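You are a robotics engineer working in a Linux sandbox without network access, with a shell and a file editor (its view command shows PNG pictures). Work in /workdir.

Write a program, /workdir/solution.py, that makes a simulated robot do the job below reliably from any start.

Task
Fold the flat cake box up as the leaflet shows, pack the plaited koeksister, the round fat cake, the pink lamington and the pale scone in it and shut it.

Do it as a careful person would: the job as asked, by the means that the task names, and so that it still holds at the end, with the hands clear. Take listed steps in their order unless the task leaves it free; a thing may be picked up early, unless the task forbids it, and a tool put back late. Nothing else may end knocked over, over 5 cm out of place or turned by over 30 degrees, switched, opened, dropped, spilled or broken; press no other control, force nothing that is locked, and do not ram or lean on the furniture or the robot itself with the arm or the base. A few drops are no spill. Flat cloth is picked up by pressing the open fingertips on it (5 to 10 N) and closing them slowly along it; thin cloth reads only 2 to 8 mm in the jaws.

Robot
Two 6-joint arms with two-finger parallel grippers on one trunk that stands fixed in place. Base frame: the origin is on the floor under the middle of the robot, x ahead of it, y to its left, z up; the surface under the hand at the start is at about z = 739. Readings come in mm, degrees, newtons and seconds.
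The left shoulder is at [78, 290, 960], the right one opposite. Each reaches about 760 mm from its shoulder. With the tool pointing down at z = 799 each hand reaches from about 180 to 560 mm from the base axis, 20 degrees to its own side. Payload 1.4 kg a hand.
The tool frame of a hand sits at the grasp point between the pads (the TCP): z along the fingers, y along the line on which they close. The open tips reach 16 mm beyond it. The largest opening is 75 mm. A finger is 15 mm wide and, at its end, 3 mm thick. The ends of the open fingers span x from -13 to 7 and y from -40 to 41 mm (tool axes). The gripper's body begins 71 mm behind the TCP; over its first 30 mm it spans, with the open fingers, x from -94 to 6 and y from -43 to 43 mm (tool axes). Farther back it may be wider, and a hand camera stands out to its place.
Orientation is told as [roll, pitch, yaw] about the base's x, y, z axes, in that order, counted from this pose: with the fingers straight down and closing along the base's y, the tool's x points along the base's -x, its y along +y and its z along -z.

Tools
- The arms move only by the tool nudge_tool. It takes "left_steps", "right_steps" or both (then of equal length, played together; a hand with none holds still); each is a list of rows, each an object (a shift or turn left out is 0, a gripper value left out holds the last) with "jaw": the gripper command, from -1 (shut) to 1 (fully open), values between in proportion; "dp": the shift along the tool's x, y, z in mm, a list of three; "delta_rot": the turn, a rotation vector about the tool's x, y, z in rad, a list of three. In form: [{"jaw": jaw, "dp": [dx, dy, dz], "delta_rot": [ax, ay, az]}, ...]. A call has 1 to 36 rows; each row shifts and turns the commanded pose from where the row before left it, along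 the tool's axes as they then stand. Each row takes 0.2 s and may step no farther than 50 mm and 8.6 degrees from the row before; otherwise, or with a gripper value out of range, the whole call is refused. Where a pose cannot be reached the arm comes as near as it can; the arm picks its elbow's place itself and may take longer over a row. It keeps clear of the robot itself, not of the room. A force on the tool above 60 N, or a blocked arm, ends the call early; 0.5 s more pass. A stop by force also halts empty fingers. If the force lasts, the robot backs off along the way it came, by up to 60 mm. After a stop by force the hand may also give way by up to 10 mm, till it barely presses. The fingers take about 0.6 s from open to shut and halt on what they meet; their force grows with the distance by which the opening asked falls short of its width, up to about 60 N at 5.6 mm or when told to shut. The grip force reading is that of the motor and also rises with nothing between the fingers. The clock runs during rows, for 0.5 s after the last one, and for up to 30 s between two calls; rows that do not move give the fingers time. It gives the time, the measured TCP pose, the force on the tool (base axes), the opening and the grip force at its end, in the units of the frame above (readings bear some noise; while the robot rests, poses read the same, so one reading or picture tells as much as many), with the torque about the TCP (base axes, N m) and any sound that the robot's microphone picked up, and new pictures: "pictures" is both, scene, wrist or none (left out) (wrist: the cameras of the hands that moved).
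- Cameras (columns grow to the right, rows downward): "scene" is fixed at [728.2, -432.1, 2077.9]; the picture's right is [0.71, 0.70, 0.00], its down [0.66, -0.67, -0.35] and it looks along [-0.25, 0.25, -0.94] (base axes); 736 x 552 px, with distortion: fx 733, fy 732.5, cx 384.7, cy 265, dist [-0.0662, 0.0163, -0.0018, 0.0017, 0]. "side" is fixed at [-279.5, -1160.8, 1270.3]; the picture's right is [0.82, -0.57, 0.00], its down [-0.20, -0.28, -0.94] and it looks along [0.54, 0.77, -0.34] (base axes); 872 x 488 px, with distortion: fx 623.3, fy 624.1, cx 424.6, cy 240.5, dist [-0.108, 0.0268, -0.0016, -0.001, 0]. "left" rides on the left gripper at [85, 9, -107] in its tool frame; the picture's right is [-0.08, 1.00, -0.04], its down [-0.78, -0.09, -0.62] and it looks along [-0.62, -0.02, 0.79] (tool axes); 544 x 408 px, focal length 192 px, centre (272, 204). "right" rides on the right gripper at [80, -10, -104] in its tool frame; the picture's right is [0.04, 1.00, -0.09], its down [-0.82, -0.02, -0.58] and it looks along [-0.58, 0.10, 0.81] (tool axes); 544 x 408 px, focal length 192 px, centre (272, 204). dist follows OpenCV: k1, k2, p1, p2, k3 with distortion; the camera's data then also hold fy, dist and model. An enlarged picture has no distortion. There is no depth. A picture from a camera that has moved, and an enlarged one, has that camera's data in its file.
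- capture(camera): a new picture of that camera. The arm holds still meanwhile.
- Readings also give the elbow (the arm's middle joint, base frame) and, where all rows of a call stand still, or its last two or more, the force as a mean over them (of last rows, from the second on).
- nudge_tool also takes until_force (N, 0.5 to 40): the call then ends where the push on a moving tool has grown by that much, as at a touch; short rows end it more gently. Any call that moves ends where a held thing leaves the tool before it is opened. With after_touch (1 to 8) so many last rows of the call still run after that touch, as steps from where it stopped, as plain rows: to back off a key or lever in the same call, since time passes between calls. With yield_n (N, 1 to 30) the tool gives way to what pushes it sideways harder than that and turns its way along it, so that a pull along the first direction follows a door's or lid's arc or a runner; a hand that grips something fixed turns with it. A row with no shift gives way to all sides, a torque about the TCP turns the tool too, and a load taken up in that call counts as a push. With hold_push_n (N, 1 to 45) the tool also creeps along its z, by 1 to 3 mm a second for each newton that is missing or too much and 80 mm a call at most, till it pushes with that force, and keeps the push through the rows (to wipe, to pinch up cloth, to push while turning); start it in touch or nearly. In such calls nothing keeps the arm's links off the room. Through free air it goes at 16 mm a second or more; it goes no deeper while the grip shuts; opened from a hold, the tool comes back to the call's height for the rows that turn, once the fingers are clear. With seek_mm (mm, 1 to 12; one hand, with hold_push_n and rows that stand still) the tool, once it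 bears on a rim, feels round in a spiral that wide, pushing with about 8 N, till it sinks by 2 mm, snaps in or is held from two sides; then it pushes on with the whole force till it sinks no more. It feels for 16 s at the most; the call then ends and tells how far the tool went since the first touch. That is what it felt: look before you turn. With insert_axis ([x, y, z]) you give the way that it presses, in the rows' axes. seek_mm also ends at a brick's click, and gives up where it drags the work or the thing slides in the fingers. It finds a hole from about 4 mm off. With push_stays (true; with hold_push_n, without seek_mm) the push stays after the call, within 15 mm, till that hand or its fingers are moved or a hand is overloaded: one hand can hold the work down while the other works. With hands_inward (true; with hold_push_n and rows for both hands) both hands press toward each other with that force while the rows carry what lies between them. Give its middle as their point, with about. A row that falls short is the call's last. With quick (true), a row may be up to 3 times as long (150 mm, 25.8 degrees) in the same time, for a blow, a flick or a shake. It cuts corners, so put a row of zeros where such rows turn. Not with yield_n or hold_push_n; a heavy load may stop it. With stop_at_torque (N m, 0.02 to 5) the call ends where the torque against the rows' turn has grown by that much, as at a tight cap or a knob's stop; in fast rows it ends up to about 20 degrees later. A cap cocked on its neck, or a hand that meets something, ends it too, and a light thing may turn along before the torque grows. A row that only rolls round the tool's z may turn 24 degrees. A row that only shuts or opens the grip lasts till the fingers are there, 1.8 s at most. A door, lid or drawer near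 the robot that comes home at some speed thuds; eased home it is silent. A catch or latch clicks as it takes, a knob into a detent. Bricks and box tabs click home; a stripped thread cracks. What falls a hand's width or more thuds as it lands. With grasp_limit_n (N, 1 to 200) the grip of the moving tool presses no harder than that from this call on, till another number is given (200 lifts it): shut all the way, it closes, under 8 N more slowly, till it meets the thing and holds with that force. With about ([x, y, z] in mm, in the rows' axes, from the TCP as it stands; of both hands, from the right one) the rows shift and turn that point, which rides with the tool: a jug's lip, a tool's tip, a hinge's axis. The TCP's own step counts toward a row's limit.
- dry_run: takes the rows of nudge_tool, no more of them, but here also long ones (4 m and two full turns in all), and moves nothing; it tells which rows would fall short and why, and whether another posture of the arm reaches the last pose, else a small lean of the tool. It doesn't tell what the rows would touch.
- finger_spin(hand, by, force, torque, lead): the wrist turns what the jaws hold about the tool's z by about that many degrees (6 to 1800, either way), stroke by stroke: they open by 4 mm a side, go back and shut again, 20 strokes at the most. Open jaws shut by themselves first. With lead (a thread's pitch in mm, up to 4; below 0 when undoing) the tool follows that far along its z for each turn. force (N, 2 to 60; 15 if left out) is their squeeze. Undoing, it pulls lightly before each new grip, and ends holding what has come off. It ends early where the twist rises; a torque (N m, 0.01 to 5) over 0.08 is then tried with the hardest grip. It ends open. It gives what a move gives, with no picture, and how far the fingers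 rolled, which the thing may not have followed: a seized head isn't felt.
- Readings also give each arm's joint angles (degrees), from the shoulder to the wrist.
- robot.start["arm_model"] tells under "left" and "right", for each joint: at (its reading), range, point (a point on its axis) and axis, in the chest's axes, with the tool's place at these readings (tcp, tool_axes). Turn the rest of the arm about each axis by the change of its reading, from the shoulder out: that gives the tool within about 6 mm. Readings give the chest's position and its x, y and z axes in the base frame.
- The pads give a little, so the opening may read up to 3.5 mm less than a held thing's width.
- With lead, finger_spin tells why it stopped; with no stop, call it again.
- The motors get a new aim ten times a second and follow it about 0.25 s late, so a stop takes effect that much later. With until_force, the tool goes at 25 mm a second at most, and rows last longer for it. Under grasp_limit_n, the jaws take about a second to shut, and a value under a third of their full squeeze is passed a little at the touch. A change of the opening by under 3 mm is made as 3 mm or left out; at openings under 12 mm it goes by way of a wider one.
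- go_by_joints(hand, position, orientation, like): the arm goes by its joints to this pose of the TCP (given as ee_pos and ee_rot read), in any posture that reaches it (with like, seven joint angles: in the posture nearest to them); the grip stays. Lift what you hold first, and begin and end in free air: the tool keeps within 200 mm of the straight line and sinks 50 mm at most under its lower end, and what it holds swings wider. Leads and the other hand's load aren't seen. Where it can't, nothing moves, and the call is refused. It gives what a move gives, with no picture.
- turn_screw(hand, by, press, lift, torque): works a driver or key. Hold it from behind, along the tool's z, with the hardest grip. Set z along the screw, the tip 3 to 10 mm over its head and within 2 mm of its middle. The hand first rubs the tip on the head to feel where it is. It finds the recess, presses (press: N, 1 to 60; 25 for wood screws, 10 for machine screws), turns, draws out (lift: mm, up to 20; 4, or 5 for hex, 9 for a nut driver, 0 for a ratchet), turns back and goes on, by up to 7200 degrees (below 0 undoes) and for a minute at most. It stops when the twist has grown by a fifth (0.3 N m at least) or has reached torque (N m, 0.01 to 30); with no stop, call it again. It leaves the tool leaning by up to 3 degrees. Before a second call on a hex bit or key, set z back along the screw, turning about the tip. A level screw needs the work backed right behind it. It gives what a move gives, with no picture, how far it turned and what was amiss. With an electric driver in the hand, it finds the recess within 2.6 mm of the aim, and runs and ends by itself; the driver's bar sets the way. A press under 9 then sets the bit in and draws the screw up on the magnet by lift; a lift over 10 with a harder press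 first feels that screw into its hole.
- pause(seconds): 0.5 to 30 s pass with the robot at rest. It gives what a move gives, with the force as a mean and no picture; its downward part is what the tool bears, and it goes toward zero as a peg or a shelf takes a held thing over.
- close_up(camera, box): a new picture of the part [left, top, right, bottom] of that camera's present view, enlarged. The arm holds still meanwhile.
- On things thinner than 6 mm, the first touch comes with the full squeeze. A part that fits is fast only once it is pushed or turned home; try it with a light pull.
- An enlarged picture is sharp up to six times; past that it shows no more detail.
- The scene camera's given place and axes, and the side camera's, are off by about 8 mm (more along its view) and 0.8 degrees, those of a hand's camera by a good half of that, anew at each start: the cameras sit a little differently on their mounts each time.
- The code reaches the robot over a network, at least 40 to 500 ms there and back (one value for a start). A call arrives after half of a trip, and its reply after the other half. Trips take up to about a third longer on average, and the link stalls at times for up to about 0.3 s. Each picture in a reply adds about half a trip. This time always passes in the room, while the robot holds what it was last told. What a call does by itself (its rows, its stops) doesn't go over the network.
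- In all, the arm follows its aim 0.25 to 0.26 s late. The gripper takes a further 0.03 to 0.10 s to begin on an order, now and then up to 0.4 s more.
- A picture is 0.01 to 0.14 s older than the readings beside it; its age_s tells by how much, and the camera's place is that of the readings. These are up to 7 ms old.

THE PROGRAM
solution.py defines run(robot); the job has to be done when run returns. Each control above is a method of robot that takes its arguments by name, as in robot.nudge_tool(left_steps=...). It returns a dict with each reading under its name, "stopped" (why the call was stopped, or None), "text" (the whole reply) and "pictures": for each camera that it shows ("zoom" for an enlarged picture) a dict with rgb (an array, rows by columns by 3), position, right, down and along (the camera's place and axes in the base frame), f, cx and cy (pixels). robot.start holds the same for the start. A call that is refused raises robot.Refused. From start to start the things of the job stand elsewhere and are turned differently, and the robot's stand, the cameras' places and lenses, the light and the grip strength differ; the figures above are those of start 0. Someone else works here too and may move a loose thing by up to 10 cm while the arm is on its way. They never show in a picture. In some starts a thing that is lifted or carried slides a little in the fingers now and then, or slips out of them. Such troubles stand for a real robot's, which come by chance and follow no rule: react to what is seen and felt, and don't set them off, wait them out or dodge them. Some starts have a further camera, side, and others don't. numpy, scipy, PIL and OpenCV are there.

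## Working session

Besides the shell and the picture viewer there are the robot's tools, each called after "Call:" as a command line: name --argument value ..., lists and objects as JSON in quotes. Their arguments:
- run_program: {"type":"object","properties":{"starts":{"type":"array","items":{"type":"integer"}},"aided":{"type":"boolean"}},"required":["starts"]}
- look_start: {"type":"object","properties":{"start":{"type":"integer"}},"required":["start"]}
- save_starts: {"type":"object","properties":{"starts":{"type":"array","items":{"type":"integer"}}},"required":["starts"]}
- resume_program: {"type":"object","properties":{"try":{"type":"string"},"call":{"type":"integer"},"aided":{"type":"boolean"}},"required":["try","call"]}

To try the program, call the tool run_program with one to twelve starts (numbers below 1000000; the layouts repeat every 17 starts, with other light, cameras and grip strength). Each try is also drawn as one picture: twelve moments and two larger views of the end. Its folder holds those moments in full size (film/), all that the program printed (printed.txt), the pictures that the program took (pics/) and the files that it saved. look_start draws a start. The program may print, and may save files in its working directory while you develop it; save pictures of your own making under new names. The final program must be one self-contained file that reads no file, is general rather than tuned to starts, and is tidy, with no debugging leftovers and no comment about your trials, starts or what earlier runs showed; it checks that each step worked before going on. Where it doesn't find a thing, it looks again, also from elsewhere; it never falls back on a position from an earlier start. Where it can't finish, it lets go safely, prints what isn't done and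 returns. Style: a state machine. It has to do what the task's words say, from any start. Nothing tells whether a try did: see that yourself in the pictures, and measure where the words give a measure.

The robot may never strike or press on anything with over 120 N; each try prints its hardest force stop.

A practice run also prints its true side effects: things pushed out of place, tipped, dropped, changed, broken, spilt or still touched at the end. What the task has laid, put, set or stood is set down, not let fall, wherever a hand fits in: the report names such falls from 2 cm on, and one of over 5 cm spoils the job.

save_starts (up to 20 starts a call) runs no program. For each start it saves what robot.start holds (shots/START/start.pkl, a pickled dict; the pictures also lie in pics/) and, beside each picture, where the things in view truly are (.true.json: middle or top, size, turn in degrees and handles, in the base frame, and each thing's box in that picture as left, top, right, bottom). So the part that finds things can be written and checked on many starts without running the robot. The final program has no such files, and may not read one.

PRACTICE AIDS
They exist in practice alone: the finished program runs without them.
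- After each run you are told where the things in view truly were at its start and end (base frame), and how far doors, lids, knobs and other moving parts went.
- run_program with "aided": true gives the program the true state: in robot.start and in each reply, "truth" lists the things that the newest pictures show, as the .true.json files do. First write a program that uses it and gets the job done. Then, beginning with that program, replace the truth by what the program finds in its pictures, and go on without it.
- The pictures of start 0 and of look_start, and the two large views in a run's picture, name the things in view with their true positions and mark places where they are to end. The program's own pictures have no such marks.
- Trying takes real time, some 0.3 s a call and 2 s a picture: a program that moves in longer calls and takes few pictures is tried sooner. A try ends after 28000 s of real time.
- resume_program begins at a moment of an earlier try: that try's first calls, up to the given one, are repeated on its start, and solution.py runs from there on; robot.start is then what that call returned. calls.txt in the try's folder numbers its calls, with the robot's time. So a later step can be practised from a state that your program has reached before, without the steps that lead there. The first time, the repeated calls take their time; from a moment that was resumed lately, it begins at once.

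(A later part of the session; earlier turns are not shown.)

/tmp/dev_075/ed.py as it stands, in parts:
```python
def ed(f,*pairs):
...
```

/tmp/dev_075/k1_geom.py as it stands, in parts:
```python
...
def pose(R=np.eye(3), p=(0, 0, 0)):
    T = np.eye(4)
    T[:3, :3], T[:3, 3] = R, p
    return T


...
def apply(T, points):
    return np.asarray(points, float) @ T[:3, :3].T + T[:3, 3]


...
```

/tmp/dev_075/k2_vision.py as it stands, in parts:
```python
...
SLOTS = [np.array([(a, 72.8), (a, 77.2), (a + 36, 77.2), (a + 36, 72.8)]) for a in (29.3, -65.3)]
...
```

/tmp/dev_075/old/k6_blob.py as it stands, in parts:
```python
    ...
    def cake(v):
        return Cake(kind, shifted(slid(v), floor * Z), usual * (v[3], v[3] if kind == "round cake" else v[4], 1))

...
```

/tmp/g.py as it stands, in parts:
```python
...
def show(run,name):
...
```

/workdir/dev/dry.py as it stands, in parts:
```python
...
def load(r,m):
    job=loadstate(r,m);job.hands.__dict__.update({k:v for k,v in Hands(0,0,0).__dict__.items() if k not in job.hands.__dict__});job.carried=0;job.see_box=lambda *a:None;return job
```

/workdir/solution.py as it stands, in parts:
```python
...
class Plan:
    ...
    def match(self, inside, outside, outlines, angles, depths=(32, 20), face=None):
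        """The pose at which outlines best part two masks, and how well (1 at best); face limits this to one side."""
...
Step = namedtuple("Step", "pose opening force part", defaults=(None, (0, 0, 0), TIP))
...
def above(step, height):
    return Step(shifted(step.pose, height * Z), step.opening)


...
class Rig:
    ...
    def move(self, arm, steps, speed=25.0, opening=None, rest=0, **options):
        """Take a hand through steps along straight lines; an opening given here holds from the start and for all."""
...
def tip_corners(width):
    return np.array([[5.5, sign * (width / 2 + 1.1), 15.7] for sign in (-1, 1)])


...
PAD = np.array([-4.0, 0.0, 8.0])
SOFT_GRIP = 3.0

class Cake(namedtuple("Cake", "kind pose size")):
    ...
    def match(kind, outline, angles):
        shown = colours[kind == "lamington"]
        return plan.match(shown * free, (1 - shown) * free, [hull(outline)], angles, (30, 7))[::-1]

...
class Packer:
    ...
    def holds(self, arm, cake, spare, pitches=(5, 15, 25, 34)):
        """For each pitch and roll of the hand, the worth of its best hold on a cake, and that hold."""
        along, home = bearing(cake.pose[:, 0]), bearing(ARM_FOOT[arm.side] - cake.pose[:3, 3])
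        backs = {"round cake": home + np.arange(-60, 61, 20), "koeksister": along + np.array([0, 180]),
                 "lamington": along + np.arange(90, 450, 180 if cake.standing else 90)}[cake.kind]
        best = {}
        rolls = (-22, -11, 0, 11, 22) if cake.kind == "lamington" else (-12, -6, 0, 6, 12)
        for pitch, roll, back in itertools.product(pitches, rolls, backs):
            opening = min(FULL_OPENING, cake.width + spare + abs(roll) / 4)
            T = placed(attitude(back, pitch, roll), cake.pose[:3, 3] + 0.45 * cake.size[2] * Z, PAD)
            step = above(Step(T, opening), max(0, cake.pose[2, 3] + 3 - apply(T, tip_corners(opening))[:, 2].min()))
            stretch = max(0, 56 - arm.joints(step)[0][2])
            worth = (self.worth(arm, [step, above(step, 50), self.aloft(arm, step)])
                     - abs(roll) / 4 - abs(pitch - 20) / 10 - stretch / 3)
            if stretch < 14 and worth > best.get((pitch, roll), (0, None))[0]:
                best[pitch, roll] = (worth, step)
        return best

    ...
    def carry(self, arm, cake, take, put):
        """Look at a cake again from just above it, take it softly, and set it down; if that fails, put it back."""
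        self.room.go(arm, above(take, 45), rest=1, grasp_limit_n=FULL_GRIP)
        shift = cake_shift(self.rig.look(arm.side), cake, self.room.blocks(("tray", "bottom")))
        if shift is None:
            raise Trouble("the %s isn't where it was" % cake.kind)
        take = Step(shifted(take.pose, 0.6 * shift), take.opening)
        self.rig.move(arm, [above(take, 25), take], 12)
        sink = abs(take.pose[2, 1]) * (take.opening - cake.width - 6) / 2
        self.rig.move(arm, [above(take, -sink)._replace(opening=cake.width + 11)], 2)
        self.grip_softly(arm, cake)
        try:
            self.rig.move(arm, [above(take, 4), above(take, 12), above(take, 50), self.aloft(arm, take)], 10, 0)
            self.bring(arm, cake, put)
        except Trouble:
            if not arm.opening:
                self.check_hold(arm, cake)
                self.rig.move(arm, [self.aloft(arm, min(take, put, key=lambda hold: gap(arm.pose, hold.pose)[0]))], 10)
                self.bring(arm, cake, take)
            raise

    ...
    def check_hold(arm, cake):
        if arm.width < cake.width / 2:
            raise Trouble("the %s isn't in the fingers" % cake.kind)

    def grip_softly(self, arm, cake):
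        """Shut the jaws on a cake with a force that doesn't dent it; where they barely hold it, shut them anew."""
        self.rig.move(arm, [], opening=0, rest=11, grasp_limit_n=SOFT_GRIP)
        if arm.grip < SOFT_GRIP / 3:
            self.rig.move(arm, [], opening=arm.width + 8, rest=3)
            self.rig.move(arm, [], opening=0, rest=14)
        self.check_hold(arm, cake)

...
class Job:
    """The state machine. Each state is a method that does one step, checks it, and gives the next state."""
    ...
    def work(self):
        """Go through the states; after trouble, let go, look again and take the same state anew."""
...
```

```bash
cd /workdir; cat > /tmp/e.py <<'E'
exec(open('/workdir/dev/off.py').read())
AB={'front wall':'F','wall top':'T','inner wall':'I','back wall':'B','lid':'L','lid flap':'Fl','right side':'nS','left side':'fS','right front ear':'nFE','left front ear':'fFE','right back ear':'nBE','left back ear':'fBE','right lid wing':'nW','left lid wing':'fW'}
for run in sys.argv[1:]:
  for d in sorted(glob.glob(f'/workdir/runs/{run}_start*')):
    if not os.path.exists(d+'/rec.pkl'): continue
    R=pickle.load(open(d+'/rec.pkl','rb'));t=R[-1]['truth']
    print(d[14:],' '.join(f"{v}{t['flat cake box '+k]['now']:.0f}" for k,v in AB.items() if 'flat cake box '+k in t))
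E
python3 /tmp/e.py 074 076; cat dev/ed.py
```

```text
074_start10 F90 T92 I87 B87 L48 Fl64 nS90 fS90 nFE90 fFE90 nBE89 fBE89 nW97 fW97
074_start1020 F90 T79 I100 B88 L95 Fl85 nS91 fS91 nFE90 fFE90 nBE90 fBE90 nW97 fW99
074_start14 F90 T82 I97 B88 L93 Fl87 nS90 fS90 nFE90 fFE90 nBE90 fBE90 nW92 fW91
074_start15 F90 T93 I86 B88 L93 Fl87 nS90 fS90 nFE90 fFE90 nBE90 fBE90 nW98 fW92
074_start16 F89 T92 I87 B88 L94 Fl85 nS90 fS90 nFE90 fFE90 nBE90 fBE90 nW92 fW99
074_start3 F90 T80 I99 B88 L91 Fl88 nS90 fS89 nFE90 fFE90 nBE90 fBE90 nW98 fW98
074_start4321 F90 T79 I100 B52 L50 Fl57 nS90 fS89 nFE90 fFE90 nBE90 fBE90 nW88 fW99
074_start55555 F0 T-0 I-0 B-0 L0 Fl0 nS91 fS-0 nFE-37 fFE0 nBE-38 fBE0 nW0 fW0
074_start6 F89 T91 I88 B86 L48 Fl65 nS90 fS90 nFE90 fFE90 nBE89 fBE89 nW99 fW95
074_start7 F90 T80 I99 B53 L53 Fl63 nS89 fS89 nFE90 fFE90 nBE89 fBE89 nW98 fW99
076_start102 F90 T82 I98 B90 L90 Fl90 nS90 fS89 nFE90 fFE90 nBE90 fBE90 nW90 fW98
076_start104 F90 T79 I100 B88 L94 Fl85 nS91 fS91 nFE90 fFE90 nBE90 fBE90 nW89 fW90
076_start105 F90 T79 I100 B88 L93 Fl87 nS89 fS89 nFE90 fFE90 nBE89 fBE90 nW98 fW98
076_start106 F90 T92 I87 B88 L94 Fl86 nS90 fS91 nFE90 fFE90 nBE90 fBE90 nW98 fW98
076_start108 F90 T81 I98 B88 L93 Fl86 nS89 fS89 nFE90 fFE90 nBE89 fBE90 nW99 fW90
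076_start110 F90 T80 I100 B88 L94 Fl86 nS91 fS91 nFE90 fFE90 nBE90 fBE90 nW97 fW99
076_start111 F89 T88 I92 B88 L92 Fl88 nS89 fS89 nFE90 fFE90 nBE90 fBE89 nW98 fW99
076_start112 F90 T92 I87 B88 L94 Fl86 nS90 fS91 nFE90 fFE90 nBE90 fBE90 nW99 fW89
076_start113 F90 T80 I99 B88 L92 Fl87 nS89 fS90 nFE90 fFE90 nBE90 fBE90 nW98 fW100
076_start115 F90 T85 I94 B88 L93 Fl87 nS89 fS90 nFE90 fFE90 nBE90 fBE89 nW90 fW91
Run 075: 3 tries OOM-killed (programs run in this 4 GB sandbox) -> keep memory low, <=10 starts per call
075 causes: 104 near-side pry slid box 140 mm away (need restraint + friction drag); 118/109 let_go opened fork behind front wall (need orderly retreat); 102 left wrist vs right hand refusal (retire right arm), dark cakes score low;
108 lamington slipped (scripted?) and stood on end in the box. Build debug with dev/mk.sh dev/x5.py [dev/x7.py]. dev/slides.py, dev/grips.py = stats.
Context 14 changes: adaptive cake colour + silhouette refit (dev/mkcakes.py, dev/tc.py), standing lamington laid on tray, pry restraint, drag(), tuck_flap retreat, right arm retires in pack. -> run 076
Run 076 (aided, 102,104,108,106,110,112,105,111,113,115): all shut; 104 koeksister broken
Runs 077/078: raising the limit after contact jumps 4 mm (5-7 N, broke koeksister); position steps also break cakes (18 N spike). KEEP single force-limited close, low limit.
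def ed(f,*pairs):
    import glob
    p=glob.glob(f'/workdir/dev/{f}*.py')[0];s=open(p).read()
    for a,b in zip(pairs[::2],pairs[1::2]):
        if isinstance(a,tuple): i=s.index(a[0]);a=s[i:s.index(a[1],i+1) if a[1] else len(s)]
        assert s.count(a)==1,(s.count(a),a)
        s=s.replace(a,b)
    open(p,'w').write(s)
```

```bash
cd /workdir; python3 - <<'E'
exec(open('dev/ed.py').read())
ed('k6','SOFT_GRIP = 3.0','SOFT_GRIP = 1.5',
('        self.rig.move(arm, [], opening=0, rest=11','        self.check_hold(arm, cake)\n\n    def bring'),
'''        for again in (0, 7, 8):
            if again:
                self.rig.move(arm, [], opening=arm.width + again, rest=3)
            self.rig.move(arm, [], opening=0, rest=14, grasp_limit_n=SOFT_GRIP)
            if arm.grip > 0.85 * SOFT_GRIP:
                break
''',
'''            step = above(Step(T, opening), max(0, cake.pose[2, 3] + 3 - apply(T, tip_corners(opening))[:, 2].min()))
''','''            raised = max(0, cake.pose[2, 3] + 1.5 - apply(T, tip_corners(opening))[:, 2].min())
            step = above(Step(T, opening), raised)
''',
'- abs(roll) / 4 - abs(pitch - 20) / 10 - stretch / 3)','- abs(roll) / 4 - abs(pitch - 20) / 10 - stretch / 3 - raised / 4)')
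E
cat > dev/final.py <<'E'
#!/usr/bin/env python3
# build the clean solution.py
import glob,re,ast,py_compile
s=''.join(open(f).read() for f in sorted(glob.glob('/workdir/dev/k[0-9]*_*.py')))
s=''.join(l for l in s.splitlines(True) if not re.match(r'\s*log\(',l) and '#DBG' not in l)
s=s.rstrip('\n')+'\n\n\ndef run(robot):\n    Job(robot).work()\n'
ast.parse(s);open('/workdir/solution.py','w').write(s);print(len(s.splitlines()),'lines; longest',max(map(len,s.splitlines())))
E
python3 dev/final.py; grep -n "log(" solution.py; cat dev/k1_geom.py; cat dev/fake.py
```

```text
2297 lines; longest 155
365:    logs = np.log(np.asarray(rgb, np.float32) + 6.0)
import contextlib
import functools
import itertools
import re
from collections import Counter, namedtuple

import cv2
import numpy as np
from scipy import ndimage
from scipy.optimize import least_squares
from scipy.spatial.distance import cdist
from scipy.spatial.transform import Rotation

# ---------------------------------------------------------------- geometry

X, Y, Z = np.eye(3)
TOOL_DOWN = np.diag([-1.0, 1.0, -1.0])


def unit(v):
    v = np.asarray(v, float)
    return v / (np.linalg.norm(v, axis=-1, keepdims=True) + 1e-12)


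def sind(a):
    return np.sin(np.radians(a))


def cosd(a):
    return np.cos(np.radians(a))


def wrap(a):
    return (a + 180.0) % 360.0 - 180.0


def bearing(v):
    return np.degrees(np.arctan2(v[1], v[0]))


def heading(a):
    return np.array([cosd(a), sind(a), 0.0])


def cross(a, b):
    return np.array([a[1] * b[2] - a[2] * b[1], a[2] * b[0] - a[0] * b[2], a[0] * b[1] - a[1] * b[0]])


def rotvec(v):
    return cv2.Rodrigues(np.asarray(v, float))[0]


def turn(axis, degrees):
    return rotvec(np.asarray(axis, float) * np.radians(degrees))


def log_rot(R):
    return Rotation.from_matrix(R).as_rotvec()


def pose(R=np.eye(3), p=(0, 0, 0)):
    T = np.eye(4)
    T[:3, :3], T[:3, 3] = R, p
    return T


def inv(T):
    return pose(T[:3, :3].T, -T[:3, :3].T @ T[:3, 3])


def apply(T, points):
    return np.asarray(points, float) @ T[:3, :3].T + T[:3, 3]


def about(point, axis, degrees):
    R = turn(axis, degrees)
    return pose(R, np.asarray(point, float) - R @ point)


def shifted(T, by):
    return pose(T[:3, :3], T[:3, 3] + by)


def small_pose(v):
    """Pose from a shift in mm and a rotation vector in degrees."""
    return pose(rotvec(np.radians(v[3:6])), v[:3])


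def blend(A, B, s):
    R = A[:3, :3] @ rotvec(s * log_rot(A[:3, :3].T @ B[:3, :3]))
    return pose(R, (1 - s) * A[:3, 3] + s * B[:3, 3])


def gap(A, B):
    """Distance in mm and angle in degrees between two poses."""
    cosine = (np.trace(A[:3, :3].T @ B[:3, :3]) - 1) / 2
    return np.linalg.norm(A[:3, 3] - B[:3, 3]), np.degrees(np.arccos(np.clip(cosine, -1, 1)))


# ---------------------------------------------------------------- arm kinematics

ARM_FOOT = {"left": np.array([60.0, 300.0, 960.0]), "right": np.array([60.0, -300.0, 960.0])}
SHOULDER_OUT, UPPER_ARM, FOREARM, FOREARM_RISE, WRIST, HAND, HAND_OFFSET = 20.0, 264.0, 245.0, 60.0, 74.0, 166.3, 44.0
JOINT_LOW = np.array([-145.0, -88.0, 20.0, -88.0, -88.0, -118.0])
JOINT_HIGH = np.array([145.0, 118.0, 175.0, 88.0, 88.0, 118.0])


def forward(side, q):
    """Tool pose, joint points and joint axes at the joint angles q."""
    out = heading(q[0])
    normal = cross(Z, out)

    def link(angle):
        return sind(angle) * out + cosd(angle) * Z

    shoulder = ARM_FOOT[side] + SHOULDER_OUT * out
    elbow = shoulder + UPPER_ARM * link(q[1])
    pitch = elbow + FOREARM * link(q[1] + q[2]) + FOREARM_RISE * link(q[1] + q[2] - 90)
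    lean = q[1] + q[2] + q[3]
    wrist = pitch + WRIST * link(lean)
    swing = link(lean + 90)
    z = turn(swing, q[4]) @ link(lean)
    x = turn(z, q[5]) @ swing
    T = pose(np.array([x, cross(z, x), z]).T, wrist + HAND * z + HAND_OFFSET * x)
    return T, np.array([ARM_FOOT[side], shoulder, elbow, pitch, wrist, wrist]), np.array([Z, normal, normal, normal, swing, z])


def inverse(side, T):
    """Joint angles for a tool pose, and their least distance from a limit (negative: out of reach)."""
    x, z = T[:3, 0], T[:3, 2]
    wrist = T[:3, 3] - HAND * z - HAND_OFFSET * x - ARM_FOOT[side]
    q0 = bearing(wrist)
    out = heading(q0)
    lean = np.degrees(np.arctan2(z @ out, z[2])) % 360
    along, swing = sind(lean) * out + cosd(lean) * Z, cosd(lean) * out - sind(lean) * Z
    q4 = np.degrees(np.arctan2(cross(along, z) @ swing, along @ z))
    q5 = np.degrees(np.arctan2(cross(swing, x) @ z, swing @ x))
    pitch = wrist - WRIST * along - SHOULDER_OUT * out
    span, fore = np.linalg.norm(pitch), np.hypot(FOREARM, FOREARM_RISE)
    bend = np.arccos(np.clip((span ** 2 - UPPER_ARM ** 2 - fore ** 2) / (2 * UPPER_ARM * fore), -1, 1))
    q1 = np.degrees(np.arctan2(pitch @ out, pitch[2]) - np.arctan2(fore * np.sin(bend), UPPER_ARM + fore * np.cos(bend)))
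    q2 = np.degrees(bend + np.arctan2(FOREARM_RISE, FOREARM))
    q = np.array([q0, q1, q2, wrap(lean - q1 - q2), q4, q5])
    return q, min((q - JOINT_LOW).min(), (JOINT_HIGH - q).min()) - max(0.0, span - UPPER_ARM - fore)


def weight_torques(side, q):
    """Rough torque of the arm's own weight about each joint, in N m."""
    _, points, axes = forward(side, q)
    middles = np.array([points[0], *((points[1:4] + points[2:5]) / 2), points[4], points[4] + 75 * axes[5]])
    weights = 9.81e-3 * np.array([0, 1.3, 0.85, 0.46, 0.35, 0.7])
    levers = np.cumsum((weights[:, None] * middles)[::-1], 0)[::-1] - np.cumsum(weights[::-1])[::-1, None] * points
    return levers[:, 0] * axes[:, 1] - levers[:, 1] * axes[:, 0]


def beads(a, b, radius, step):
    """A row of balls (x, y, z, radius) from a to b."""
    count = int(np.linalg.norm(np.subtract(b, a)) / step) + 2
    return np.c_[np.linspace(a, b, count), np.full(count, radius)]


def finger_balls():
    """One finger, its pad in the plane y = 0."""
    rows = []
    for z in (14.7, 12, 9, 5.5, 2, -2, -6, -11, -17, -24, -32, -41, -50, -60):
        radius = np.interp(-z, (-16, 8, 48, 70), (1.2, 3.2, 10, 10))
        heel = np.interp(-z, (-16, 28, 42), (-5, -55, -94))
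        rows.append(beads((6 - radius, radius, z), (heel + radius, radius, z), radius, max(3.5, 1.5 * radius)))
    return np.concatenate(rows)


FINGER_BALLS = finger_balls()
PALM_BALLS = np.concatenate([beads((-84, y, -80), (-4, y, -80), 11, 16) for y in (-33, -11, 11, 33)]
                            + [beads((-44, 0, -110), (-44, 0, -175), 31, 20), beads((-84, 0, -92), (-84, 0, -105), 13, 20)])


def hand_balls(opening, camera):
    finger = FINGER_BALLS + (0, opening / 2, 0, 0)
    eye = camera[:3, 3] - 12 * camera[:3, 2]
    return np.concatenate([finger, finger * (1, -1, 1, 1), PALM_BALLS, beads((-15, 0, -125), eye, 7, 12), [[*eye, 18]]])


def arm_balls(side, q, hand):
    """Balls that fill the whole arm at the joint angles q."""
    T, points, axes = forward(side, q)
    rise = FOREARM_RISE * (sind(q[1] + q[2] - 90) * heading(q[0]) + cosd(q[1] + q[2] - 90) * Z)
    return np.concatenate([np.c_[apply(T, hand[:, :3]), hand[:, 3]],
                           beads(points[4] - 55 * axes[4], points[4] - 72 * axes[4], 33, 30),
                           beads(points[3] - 8 * axes[3], points[3] + 8 * axes[3], 36, 30),
                           beads(points[2] + rise, points[3], 31, 25), beads(points[1], points[2], 42, 40)])


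def ball_gap(a, b):
    return (cdist(a[:, :3], b[:, :3]) - a[:, 3:] - b[:, 3]).min()

"""Offline smoke test: runs solution.py against a robot that tracks perfectly and touches nothing."""
import runpy,pickle,sys,numpy as np,glob,json,os,copy
from scipy.spatial.transform import Rotation as Ro
s=int(sys.argv[1]) if len(sys.argv)>1 else 4
class Robot:
    class Refused(Exception): pass
    lim=200
    def __init__(r):
        r.start=pickle.load(open(f'/workdir/shots/{s}/start.pkl','rb'));r.start['truth']=[t for f in glob.glob(f'/workdir/shots/{s}/pics/*.true.json') for t in json.load(open(f))['things']]
        r.s=dict(r.start);r.s.update(text='',stopped=None)
    def nudge_tool(r,**k):
        D=np.diag([-1.,1,-1]);r.s=dict(r.s);r.lim=k.get('grasp_limit_n',r.lim)
        for h in('left','right'):
            for row in k.get(h+'_steps',[]):
                assert np.linalg.norm(row['dp'])<=50*(3 if k.get('quick') else 1) and np.degrees(np.linalg.norm(row['delta_rot']))<=8.6*(3 if k.get('quick') else 1),row
                R=Ro.from_euler('xyz',r.s[h+'_ee_rot'],degrees=True).as_matrix()@D
                r.s[h+'_ee_pos']=r.s[h+'_ee_pos']+R@row['dp'];r.s[h+'_ee_rot']=Ro.from_matrix(R@Ro.from_rotvec(row['delta_rot']).as_matrix()@D).as_euler('xyz',degrees=True)
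                r.s[h+'_width']=(row['jaw']+1)*37.5 or 50*(r.lim==10);r.s['t']+=.2
        r.s['t']+=.7;return r.s
    def go_by_joints(r,**k): return r.s
    def pause(r,seconds): r.s['t']+=seconds;return r.s
    def capture(r,camera): return r.s
    def close_up(r,camera,box): return dict(r.s,pictures={'zoom':r.s['pictures'][camera]})
os.makedirs('/tmp/fake',exist_ok=True);os.chdir('/tmp/fake')
g={'__name__':'sol'};exec(compile(open('/workdir/solution.py').read(),'/workdir/solution.py','exec'),g);rb=Robot()
if g.get('_STATE'):
    st=rb.start;rb.start={};g['restore'](rb)
    for h,a in g['job'].rig.arms.items():
        rb.s[h+'_ee_pos']=a.command[:3,3];rb.s[h+'_ee_rot']=Ro.from_matrix(a.command[:3,:3]@np.diag([-1.,1,-1])).as_euler('xyz',degrees=True)
    rb.s['truth']=list(g['_TRUTH'].values());rb.start=rb.s
g['run'](rb)
```

```bash
cd /workdir; cat dev/k4_scene.py; python3 -m pyflakes solution.py 2>&1 | head; python3 - <<'E'
import ast,re,collections
s=open('/workdir/solution.py').read();t=ast.parse(s)
c=collections.Counter(re.findall(r'\w+',s))
names=[n.name for n in ast.walk(t) if isinstance(n,(ast.FunctionDef,ast.ClassDef))]+[x.id for n in t.body if isinstance(n,ast.Assign) for x in ast.walk(n.targets[0]) if isinstance(x,ast.Name)]+[n.attr for n in ast.walk(t) if isinstance(n,ast.Attribute) and isinstance(n.ctx,ast.Store)]
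print([n for n in names if c[n]<2])
E
```

```text
# ---------------------------------------------------------------- what stands on the table

TABLE_Z = 739.0
TRAY_SIZE, TRAY_RIM, TRAY_FLOOR = np.array([320.0, 132.0]), 12.0, 5.0
LEAFLET_WIDTH, LEAFLET_HEIGHT, LEAFLET_LEAN = 425.0, 300.0, 30.0


def rectangle(size):
    return np.array([(-1, -1), (1, -1), (1, 1), (-1, 1)]) * size / 2


def table_corner(top):
    """The frame of the table's near left corner, from points on its top; x points away from the robot, y to the left."""
    def reaches(angle):
        return ((((480, -200) - top[:, :2]) @ heading(angle)[:2]).max(), ((top[:, :2] - (560, 100)) @ heading(angle + 90)[:2]).max())

    R = turn(Z, min(np.arange(-15, 15.1, 0.5), key=lambda angle: np.dot(reaches(angle), (2, 1))))
    return pose(R, R @ ((top @ R)[:, 0].min(), max((top @ R)[:, 1].max(), ARM_FOOT["left"] @ R[:, 1] + 100), top[0, 2]))


def find_leaflet(plan, palette, tray):
    """The frame of the middle of the leaflet's lower edge, with x pointing to its back."""
    bare = palette.is_table(plan.tint)
    white = ~bare & ~palette.is_card(plan.tint) & (plan.rgb[..., 1] > np.median(plan.rgb[bare & plan.shown, 1]))
    white &= (np.abs(apply(inv(tray.pose), plan.points)) > tray.half + 10).any(-1)
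    frame, score = plan.match(white, bare, [rectangle((24, LEAFLET_WIDTH))], range(-45, 46, 2), (24, 16), (-1, 0))
    log('  leaf',score*10)
    return frame @ pose(p=(-12, 0, 0))


def find_tray(view, corner, before=None):
    """The tray as a block; where a side of it doesn't show, its size is taken to be as before."""
    plan = Plan(view, corner[2, 3] + TRAY_RIM)
    plan.shown &= (apply(inv(corner), plan.points)[..., :2] * (1, -1) > 4).all(-1)
    size = 2 * before.half[:2] - 8 if before else TRAY_SIZE
    bare = view.palette.is_table(plan.tint)
    pale = ~bare & ~view.palette.is_card(plan.tint) & (plan.rgb[..., 0] > np.median(plan.rgb[bare & plan.shown, 0]))
    pale |= plan.tint[..., 0] > view.palette.card[0] + 0.1
    frame, score = plan.match(pale, bare, [rectangle(size)], range(0, 180, 2), (70, 20))
    log('tray',score*10)
    if score < 0.35:
        raise Trouble("the tray isn't to be seen")
    local, votes = apply(inv(frame), plan.points[plan.shown])[:, :2], (1 * pale - bare)[plan.shown]

    def side(axis, sign):
        band = (np.abs(local[:, 1 - axis]) < 0.4 * size[1 - axis]) & (sign * local[:, axis] > 0)
        beyond = sign * local[band, axis] - size[axis] / 2
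        return size[axis] / 2 + max(range(-26, 27), key=lambda more: votes[band][beyond < more].sum() - abs(more))

    low, high = (np.array([side(0, sign), side(1, sign)]) for sign in (-1, 1))
    return Block(frame @ pose(p=(*(high - low) / 2, -TRAY_RIM)), np.r_[(high + low) / 2 + 4, TRAY_RIM])


def find_fixtures(view, z):
    """The table's near left corner, and blocks for the wall beside it, the leaflet's stand and the tray."""
    plan = Plan(view, z)
    bare = ndimage.binary_opening(plan.shown & view.palette.is_table(plan.tint), iterations=2)
    labels, _ = ndimage.label(bare)
    corner = table_corner(plan.points[bare & (np.bincount(labels.ravel())[labels] > 0.01 * bare.sum())])
    tray = find_tray(view, corner)
    stand = find_leaflet(plan, view.palette, tray) @ pose(turn(Y, LEAFLET_LEAN)) @ pose(p=(60, 0, LEAFLET_HEIGHT / 2))
    return corner, {"wall": Block(corner @ pose(p=(0, 100, 400)), np.array([900, 100, 700])), "tray": tray,
                    "leaflet": Block(stand, np.array([60, LEAFLET_WIDTH / 2 + 10, LEAFLET_HEIGHT / 2]))}


class Place:
    """A pose for the box near the one that the arms like: clear of the fixtures, and well on the table.

    A fingertip that closes on the point pried must not have to climb the table's edge."""

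    LEEWAY = np.array([14.0, 45.0, 5.0])

    def __init__(self, box, fixtures, corner, liked, pried):
        self.fixtures, self.corner, self.liked, self.pried = fixtures, corner, liked, pried
        self.rim = apply(inv(box.pose), box.points())
        self.pose = min((shifted(slid(liked + self.LEEWAY * off), box.pose[2, 3] * Z)
                         for off in itertools.product(np.linspace(-2.8, 2.8, 15), repeat=3)), key=self.cost)

    def cost(self, T):
        balls = np.c_[apply(T, self.rim), np.zeros(len(self.rim))]
        inset = apply(inv(self.corner) @ T, [(-SIDE_X, 70, 0), (-SIDE_X, -250, 0), (*self.pried, 0)])[:, 0]
        lacks = np.array([30 - block_gap(balls, [self.fixtures["tray"]]), 50 - block_gap(balls, [self.fixtures["leaflet"]]),
                          22 - inset[:2].min(), 14 - abs(inset[2] - 4)])
        off = (np.r_[T[:2, 3], bearing(T[:, 0])] - self.liked) / self.LEEWAY
        return off @ off + (np.maximum(lacks, 0) ** 2).sum() / 50

    def suits(self, T):
        return self.cost(T) < self.cost(self.pose) + 4


# ---------------------------------------------------------------- getting to know an arm by its pictures of the flat blank

def tip_corners(width):
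    return np.array([[5.5, sign * (width / 2 + 1.1), 15.7] for sign in (-1, 1)])


def find_tips(view, mount, width):
    """The directions in which a hand's camera sees its two dark fingertips against a lighter ground, or None."""
    found = []
    grey = cv2.GaussianBlur(view.rgb[..., :2].mean(-1), (0, 0), 0.8)
    rows, columns = np.indices(grey.shape)
    for corner in tip_corners(width):
        tip, shank = view.project(np.array([corner, corner - (4, 0, 25)]), mount)
        length, ahead = np.linalg.norm(tip - shank), unit(tip - shank)
        near = np.hypot(columns - tip[0], rows - tip[1]) < 1.1 * length
        dark, light = np.percentile(grey[near], (2, 60))
        labels, count = ndimage.label(ndimage.binary_opening(near & (grey < (dark + light) / 2)))
        if count == 0 or light < 1.6 * dark:
            return None
        finger = np.argwhere(labels == 1 + np.argmax(np.bincount(labels.ravel())[1:]))[:, ::-1]
        reach = finger @ ahead
        end = finger[reach > reach.max() - 0.05 * length].mean(0)
        found.append(end + (reach.max() - end @ ahead) * ahead)
        if np.linalg.norm(found[-1] - tip) > 0.85 * length:
            return None
    return (np.array(found) - view.centre) / view.focal


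def fit_arm(arm):
    """Fit the arm's errors to its sightings (joints, camera pose) and to its fingertips' directions; gives the misses in mm."""
    def misses(errors):
        arm.set_errors(errors)
        parts = []
        for q, camera in arm.sightings:
            off = inv(arm.true(q) @ pose(p=TIP)) @ camera @ inv(arm.mount) @ pose(p=TIP)
            parts.append(np.r_[off[:3, 3] / 0.7, np.degrees(log_rot(off[:3, :3])) / 0.15])
        for width, directions in arm.tips:
            tips = apply(inv(arm.mount), tip_corners(width))
            parts.append(450 * (tips[:, :2] / tips[:, 2:] - directions).ravel())
        return np.concatenate(parts + [errors])

    fit = least_squares(misses, arm.errors, loss="soft_l1", f_scale=2.0, max_nfev=12)
    return 0.7 * np.linalg.norm(misses(fit.x)[:6 * len(arm.sightings)].reshape(-1, 6)[:, :3], axis=1)


def survey_steps(room, arm, around, count):
    """Varied steps round a place from which the blank's edge shows well; the first show the fingertips against the card."""
    blank, lens, steps, joints, backdrop = room.box.pose, room.rig.cameras[arm.side], [], [], []
    for point in around + list(itertools.product((-50, 60), (-180, -60, 50, 160, 270), (70, 135))):
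        for swing, pitch, roll in itertools.product((-80, -40, 0, 40, 80), (-10, 20, 45), (-45, -20, 0, 20, 45)):
            T = placed(attitude(bearing(ARM_FOOT[arm.side] - point) + swing, pitch, roll), point)
            q, margin = inverse(arm.side, T)
            if margin > 9:
                camera = inv(blank) @ T @ arm.mount
                pixels = lens.project(lifted(RIM[::4], CARD), camera)
                if (lens.shows(pixels) & (pixels[:, 1] < lens.centre[1] + 25)).mean() > 0.45:
                    rays = apply(inv(blank) @ T, tip_corners(FULL_OPENING)) - camera[:3, 3]
                    behind = camera[:3, 3] - rays * camera[2, 3] / np.minimum(rays[:, 2:], -1)
                    steps.append(Step(T, FULL_OPENING))
                    joints.append(q)
                    backdrop.append(min(30, ((120, 205) - np.abs(behind[:, :2] - (0, -70))).min()))
    weights, clearance = np.array([1.5, 1.5, 1, 1, 1, 0.6]), room.gauge(arm, FULL_OPENING)
    joints, left, chosen = np.array(joints).reshape(-1, 6), list(range(len(steps))), []
    while left and len(chosen) < count:
        known = [q for q, _ in arm.sightings] + list(joints[chosen])
        worth = cdist(joints * weights, known * weights).min(1) if known else -np.linalg.norm(joints - joints.mean(0), axis=1)
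        best = left.pop(np.argmax((worth + 3 * (len(chosen) < 2) * np.array(backdrop))[left]))
        chosen += [best] * bool(clearance(joints[best]) > 45)
    return [steps[k] for k in chosen[:2] + sorted(chosen[2:], key=lambda k: joints[k, 5])]


def survey(room, arm, around, count):
    """Look at the flat blank from some more places, and fit the arm's errors to all that it has seen."""
    blank = room.box.pose
    for step in survey_steps(room, arm, around, count):
        if arm.joints(step)[1] < 1:
            continue
        room.go(arm, step, rest=1)
        view = room.rig.look(arm.side)
        camera = fit_camera_to_blank(view, align_roughly(view, inv(blank) @ view.pose, (inv(blank) @ arm.pose)[:3, 3]))
        if camera is None:
            continue
        arm.sightings.append((arm.q, blank @ camera))
        palette = Palette.of_blank(view, camera)
        room.rig.cameras[arm.side].palette = view.palette or palette
        beside = np.concatenate([tip_corners(arm.width + more) + 8 * X for more in (-20, 0, 20)])
        if len(arm.tips) < 3 and palette.is_card(chroma(view.sample(view.project(beside, arm.mount)))).mean() > 0.8:
            close = room.rig.look(arm.side, apply(arm.pose, tip_corners(arm.width + 70)))
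            directions = find_tips(close, arm.mount, arm.width)
            arm.tips += [] if directions is None else [(arm.width, directions)]
            log('  tips',None if directions is None else 1000*directions.ravel())
        if len(arm.sightings) == 1:
            fit_arm(arm)
    while arm.sightings:
        misses = fit_arm(arm)
        log('fit',arm.side,misses,len(arm.tips))
        if misses.max() < 3:
            break
        del arm.sightings[np.argmax(misses)]
python3.13: No module named pyflakes
['run', 'SLOTS']
```

```bash
cd /workdir; grep -n "SLOTS" dev/k*.py; python3 - <<'E'
exec(open('dev/ed.py').read())
import re
s=open('dev/k2_vision.py').read();s=re.sub(r'(?m)^SLOTS = .*\n','',s);open('dev/k2_vision.py','w').write(s)
ed('k1','import contextlib\n','''"""Fold the flat cake box up, pack the four cakes in it and shut it.

The class Job at the end is the state machine. The flat blank serves as the target by which the cameras and both arms are
sighted; from then on a model of the box's panels is fitted to new pictures after each step, and the next step is chosen by
what they show. Lengths are in mm, angles in degrees and forces in newtons."""

import contextlib
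''')
E
python3 dev/final.py; grep -n "#" solution.py | grep -v -- "-----" | cut -c1-200; timeout 500 python3 dev/fake.py 4
```

```text
dev/k2_vision.py:45:SLOTS = [np.array([(a, 72.8), (a, 77.2), (a + 36, 77.2), (a + 36, 72.8)]) for a in (29.3, -65.3)]
2302 lines; longest 155
205:# Box frame: origin on the table under the middle of the bottom, y toward the front wall, x along that wall.
509:# A place on a hand's way: its true pose, its opening (None: as before), and the force with which a part of it pushes.
1338:# For each crease: the places along it, and the pitches of the hand, from which to choose.
1756:# Length, width and height; the lamington may also stand on a narrow face.
1759:# The seats leave room along the walls for the lid's wings and flap.
1986:# Where a hand can't get at a crease, the box is slid to these changes of its place in turn.
1988:# For each state: how many turns it may take, and what isn't done if the job ends there.
2046:    # ---- looking
2101:    # ---- states
Not done: sighting the right arm; sighting the left arm; standing the sides up; turning the ears in; locking the front wall; folding the lid's wings; folding the flap and raising the back wall; packing the cakes; putting the tray back; shutting the lid; seating the lid
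```

Call:
run_program --starts '[200,201,202,203,204,205,206,207,208,209]'

```text
start 200: the program ran to its end; ended at 1495 s after 655 calls; force stops 0; side effects: none; picture: runs/079_start200/film.png
truly, at the start (base frame, mm): flat cake box middle [406.0, -145.0, 741.0], turned -158.0 degrees; plaited koeksister middle [541.0, 172.0, 754.0], turned -100.0 degrees; flat cake box inside top [406.0, -147.0, 742.0], turned -158.0 degrees; round fat cake middle [458.0, 209.0, 756.0], turned -178.0 degrees; pink lamington middle [349.0, 282.0, 756.0], turned -51.0 degrees; pale scone middle [408.0, 250.0, 758.0], turned 60.0 degrees; enamel cake tray middle [439.0, 239.0, 745.0], turned 60.0 degrees; flat cake box right front ear middle [262.0, -88.0, 741.0], turned to -0.0 degrees (shut 90.0, open 0.0); flat cake box wall top middle [355.0, -19.0, 741.0], turned to -0.0 degrees (shut 90.0, open 0.0); flat cake box inner wall middle [344.0, 7.0, 741.0], turned to -0.0 degrees (shut 90.0, open 0.0); flat cake box front wall middle [366.0, -46.0, 741.0], turned to -0.0 degrees (shut 90.0, open 0.0); flat cake box right side middle [302.0, -188.0, 741.0], turned to 0.0 degrees (shut 90.0, open 0.0); flat cake box left front ear middle [469.0, -4.0, 741.0], turned to -0.0 degrees (shut 90.0, open 0.0); flat cake box right back ear middle [342.0, -286.0, 741.0], turned to 0.0 degrees (shut 90.0, open 0.0); flat cake box left side middle [510.0, -103.0, 741.0], turned to 0.0 degrees (shut 90.0, open 0.0); flat cake box back wall middle [446.0, -245.0, 741.0], turned to -0.0 degrees (shut 90.0, open 0.0)
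truly, at the end (base frame, mm): flat cake box middle [410.0, -118.0, 741.0], turned -179.0 degrees; plaited koeksister middle [380.0, -97.0, 753.0], turned -44.0 degrees; flat cake box inside top [410.0, -119.0, 742.0], turned -179.0 degrees; round fat cake middle [449.0, -157.0, 756.0], turned 166.0 degrees; pink lamington middle [447.0, -96.0, 755.0], turned -179.0 degrees; pale scone middle [377.0, -156.0, 757.0], turned 32.0 degrees; flat cake box right back ear middle [354.0, -197.0, 766.0], turned to 89.5 degrees (shut 90.0, open 0.0); flat cake box back wall middle [412.0, -200.0, 767.0], turned to 87.7 degrees (shut 90.0, open 0.0); flat cake box right lid wing middle [330.0, -124.0, 769.0], turned to 95.2 degrees (shut 90.0, open 0.0); flat cake box right side middle [324.0, -119.0, 767.0], turned to 90.3 degrees (shut 90.0, open 0.0); flat cake box lid middle [410.0, -125.0, 789.0], turned to 94.4 degrees (shut 90.0, open 0.0); flat cake box left back ear middle [470.0, -195.0, 766.0], turned to 89.5 degrees (shut 90.0, open 0.0); flat cake box right front ear middle [352.0, -40.0, 766.0], turned to 89.6 degrees (shut 90.0, open 0.0); flat cake box wall top middle [409.0, -39.0, 793.0], turned to 79.8 degrees (shut 90.0, open 0.0); enamel cake tray middle [439.0, 239.0, 745.0], turned 60.0 degrees; flat cake box front wall middle [409.0, -36.0, 767.0], turned to 89.5 degrees (shut 90.0, open 0.0)
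truly, parts that move: flat cake box right front ear turns from 90 (shut) to 0 (open) degrees: -0 at the start, -76.8 to 156.5 on the way, 89.6 at the end; flat cake box wall top turns from 90 (shut) to 0 (open) degrees: -0 at the start, -0.4 to 81.3 on the way, 79.8 at the end; flat cake box inner wall turns from 90 (shut) to 0 (open) degrees: -0 at the start, -0 to 135.5 on the way, 99.3 at the end; flat cake box front wall turns from 90 (shut) to 0 (open) degrees: -0 at the start, -2.7 to 91.5 on the way, 89.5 at the end; flat cake box right side turns from 90 (shut) to 0 (open) degrees: 0 at the start, 0 to 160.5 on the way, 90.3 at the end; flat cake box left front ear turns from 90 (shut) to 0 (open) degrees: -0 at the start, -78.9 to 153 on the way, 89.6 at the end; flat cake box right back ear turns from 90 (shut) to 0 (open) degrees: 0 at the start, -76.7 to 158.1 on the way, 89.5 at the end; flat cake box left side turns from 90 (shut) to 0 (open) degrees: 0 at the start, 0 to 161.7 on the way, 89.9 at the end
Trouble in folding the lid's wings: the right hand can't get at the near wing
The box is folded, packed and shut.

start 201: the program ran to its end; ended at 1677 s after 716 calls; force stops 0; side effects: none; picture: runs/079_start201/film.png
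truly, at the start (base frame, mm): flat cake box middle [435.0, -64.0, 751.0], turned -167.0 degrees; plaited koeksister middle [632.0, 373.0, 763.0], turned -33.0 degrees; flat cake box inside top [435.0, -66.0, 752.0], turned -167.0 degrees; round fat cake middle [468.0, 205.0, 767.0], turned 146.0 degrees; pink lamington middle [521.0, 248.0, 767.0], turned 125.0 degrees; pale scone middle [574.0, 318.0, 766.0], turned -100.0 degrees; flat cake box right front ear middle [302.0, 16.0, 751.0], turned to -0.0 degrees (shut 90.0, open 0.0); flat cake box right side middle [326.0, -89.0, 751.0], turned to 0.0 degrees (shut 90.0, open 0.0); flat cake box front wall middle [412.0, 40.0, 751.0], turned to -0.0 degrees (shut 90.0, open 0.0); flat cake box wall top middle [405.0, 68.0, 751.0], turned to -0.0 degrees (shut 90.0, open 0.0); flat cake box inner wall middle [399.0, 96.0, 751.0], turned to -0.0 degrees (shut 90.0, open 0.0); flat cake box right back ear middle [349.0, -193.0, 751.0], turned to 0.0 degrees (shut 90.0, open 0.0); flat cake box back wall middle [458.0, -169.0, 751.0], turned to -0.0 degrees (shut 90.0, open 0.0); flat cake box left front ear middle [521.0, 65.0, 751.0], turned to -0.0 degrees (shut 90.0, open 0.0); flat cake box left side middle [544.0, -40.0, 751.0], turned to 0.0 degrees (shut 90.0, open 0.0); flat cake box right lid wing middle [382.0, -294.0, 751.0], turned to 0.0 degrees (shut 90.0, open 0.0)
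truly, at the end (base frame, mm): flat cake box middle [414.0, -116.0, 751.0], turned -178.0 degrees; plaited koeksister middle [384.0, -96.0, 762.0], turned -41.0 degrees; flat cake box inside top [414.0, -117.0, 752.0], turned -178.0 degrees; round fat cake middle [384.0, -163.0, 766.0], turned 95.0 degrees; pink lamington middle [451.0, -88.0, 766.0], turned 2.0 degrees; pale scone middle [452.0, -149.0, 765.0], turned -112.0 degrees; flat cake box right lid wing middle [332.0, -123.0, 781.0], turned to 88.3 degrees (shut 90.0, open 0.0); flat cake box right back ear middle [359.0, -196.0, 776.0], turned to 90.0 degrees (shut 90.0, open 0.0); flat cake box right side middle [328.0, -119.0, 776.0], turned to 89.8 degrees (shut 90.0, open 0.0); flat cake box lid middle [415.0, -123.0, 801.0], turned to 92.9 degrees (shut 90.0, open 0.0); flat cake box back wall middle [418.0, -198.0, 776.0], turned to 87.6 degrees (shut 90.0, open 0.0); flat cake box right front ear middle [354.0, -40.0, 776.0], turned to 89.6 degrees (shut 90.0, open 0.0); flat cake box wall top middle [411.0, -37.0, 802.0], turned to 92.6 degrees (shut 90.0, open 0.0); flat cake box lid flap middle [412.0, -45.0, 779.0], turned to 86.8 degrees (shut 90.0, open 0.0); flat cake box left back ear middle [475.0, -192.0, 776.0], turned to 89.7 degrees (shut 90.0, open 0.0); flat cake box inner wall middle [411.0, -41.0, 776.0], turned to 86.6 degrees (shut 90.0, open 0.0)
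truly, parts that move: flat cake box right front ear turns from 90 (shut) to 0 (open) degrees: -0 at the start, -76.8 to 157.4 on the way, 89.6 at the end; flat cake box right side turns from 90 (shut) to 0 (open) degrees: 0 at the start, 0 to 160.4 on the way, 89.8 at the end; flat cake box front wall turns from 90 (shut) to 0 (open) degrees: -0 at the start, -0.7 to 92.2 on the way, 89.5 at the end; flat cake box wall top turns from 90 (shut) to 0 (open) degrees: -0 at the start, -0.7 to 93.8 on the way, 92.6 at the end; flat cake box inner wall turns from 90 (shut) to 0 (open) degrees: -0 at the start, -0 to 129.8 on the way, 86.6 at the end; flat cake box right back ear turns from 90 (shut) to 0 (open) degrees: 0 at the start, -76.8 to 157.3 on the way, 90 at the end; flat cake box back wall turns from 90 (shut) to 0 (open) degrees: -0 at the start, -1.9 to 90.5 on the way, 87.6 at the end; flat cake box left front ear turns from 90 (shut) to 0 (open) degrees: -0 at the start, -74.3 to 154.3 on the way, 89.6 at the end
Trouble in folding the lid's wings: the right hand can't get at the near wing
The box is folded, packed and shut.

start 202: the program ran to its end; ended at 1516 s after 627 calls; force stops 0; side effects: none; picture: runs/079_start202/film.png
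truly, at the start (base frame, mm): flat cake box middle [467.0, -192.0, 750.0], turned 144.0 degrees; plaited koeksister middle [426.0, 120.0, 762.0], turned -31.0 degrees; flat cake box inside top [466.0, -194.0, 751.0], turned 144.0 degrees; round fat cake middle [422.0, 192.0, 766.0], turned 60.0 degrees; pink lamington middle [424.0, 260.0, 766.0], turned 8.0 degrees; pale scone middle [386.0, 328.0, 765.0], turned -100.0 degrees; flat cake box right side middle [376.0, -126.0, 750.0], turned to 0.0 degrees (shut 90.0, open 0.0); enamel cake tray middle [409.0, 232.0, 754.0], turned 3.0 degrees; flat cake box right back ear middle [313.0, -212.0, 750.0], turned to 0.0 degrees (shut 90.0, open 0.0); flat cake box right front ear middle [440.0, -39.0, 750.0], turned to -0.0 degrees (shut 90.0, open 0.0); flat cake box back wall middle [403.0, -279.0, 750.0], turned to -0.0 degrees (shut 90.0, open 0.0); flat cake box front wall middle [530.0, -106.0, 750.0], turned to -0.0 degrees (shut 90.0, open 0.0); flat cake box right lid wing middle [259.0, -304.0, 750.0], turned to 0.0 degrees (shut 90.0, open 0.0); flat cake box wall top middle [547.0, -82.0, 750.0], turned to -0.0 degrees (shut 90.0, open 0.0); flat cake box inner wall middle [564.0, -60.0, 750.0], turned to -0.0 degrees (shut 90.0, open 0.0); flat cake box lid middle [343.0, -361.0, 750.0], turned to 0.0 degrees (shut 90.0, open 0.0)
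truly, at the end (base frame, mm): flat cake box middle [403.0, -133.0, 750.0], turned 178.0 degrees; plaited koeksister middle [379.0, -116.0, 761.0], turned -46.0 degrees; flat cake box inside top [403.0, -134.0, 751.0], turned 178.0 degrees; round fat cake middle [441.0, -175.0, 765.0], turned 46.0 degrees; pink lamington middle [443.0, -109.0, 765.0], turned 88.0 degrees; pale scone middle [368.0, -169.0, 764.0], turned 179.0 degrees; flat cake box right back ear middle [342.0, -209.0, 775.0], turned to 89.5 degrees (shut 90.0, open 0.0); flat cake box back wall middle [400.0, -215.0, 775.0], turned to 87.6 degrees (shut 90.0, open 0.0); flat cake box right lid wing middle [322.0, -134.0, 780.0], turned to 91.0 degrees (shut 90.0, open 0.0); flat cake box right side middle [317.0, -129.0, 775.0], turned to 89.7 degrees (shut 90.0, open 0.0); flat cake box lid middle [403.0, -140.0, 800.0], turned to 93.0 degrees (shut 90.0, open 0.0); flat cake box left back ear middle [459.0, -213.0, 775.0], turned to 89.5 degrees (shut 90.0, open 0.0); enamel cake tray middle [409.0, 232.0, 754.0], turned 3.0 degrees; flat cake box right front ear middle [349.0, -52.0, 775.0], turned to 89.6 degrees (shut 90.0, open 0.0); flat cake box wall top middle [406.0, -54.0, 801.0], turned to 88.2 degrees (shut 90.0, open 0.0); flat cake box left lid wing middle [484.0, -140.0, 780.0], turned to 92.1 degrees (shut 90.0, open 0.0)
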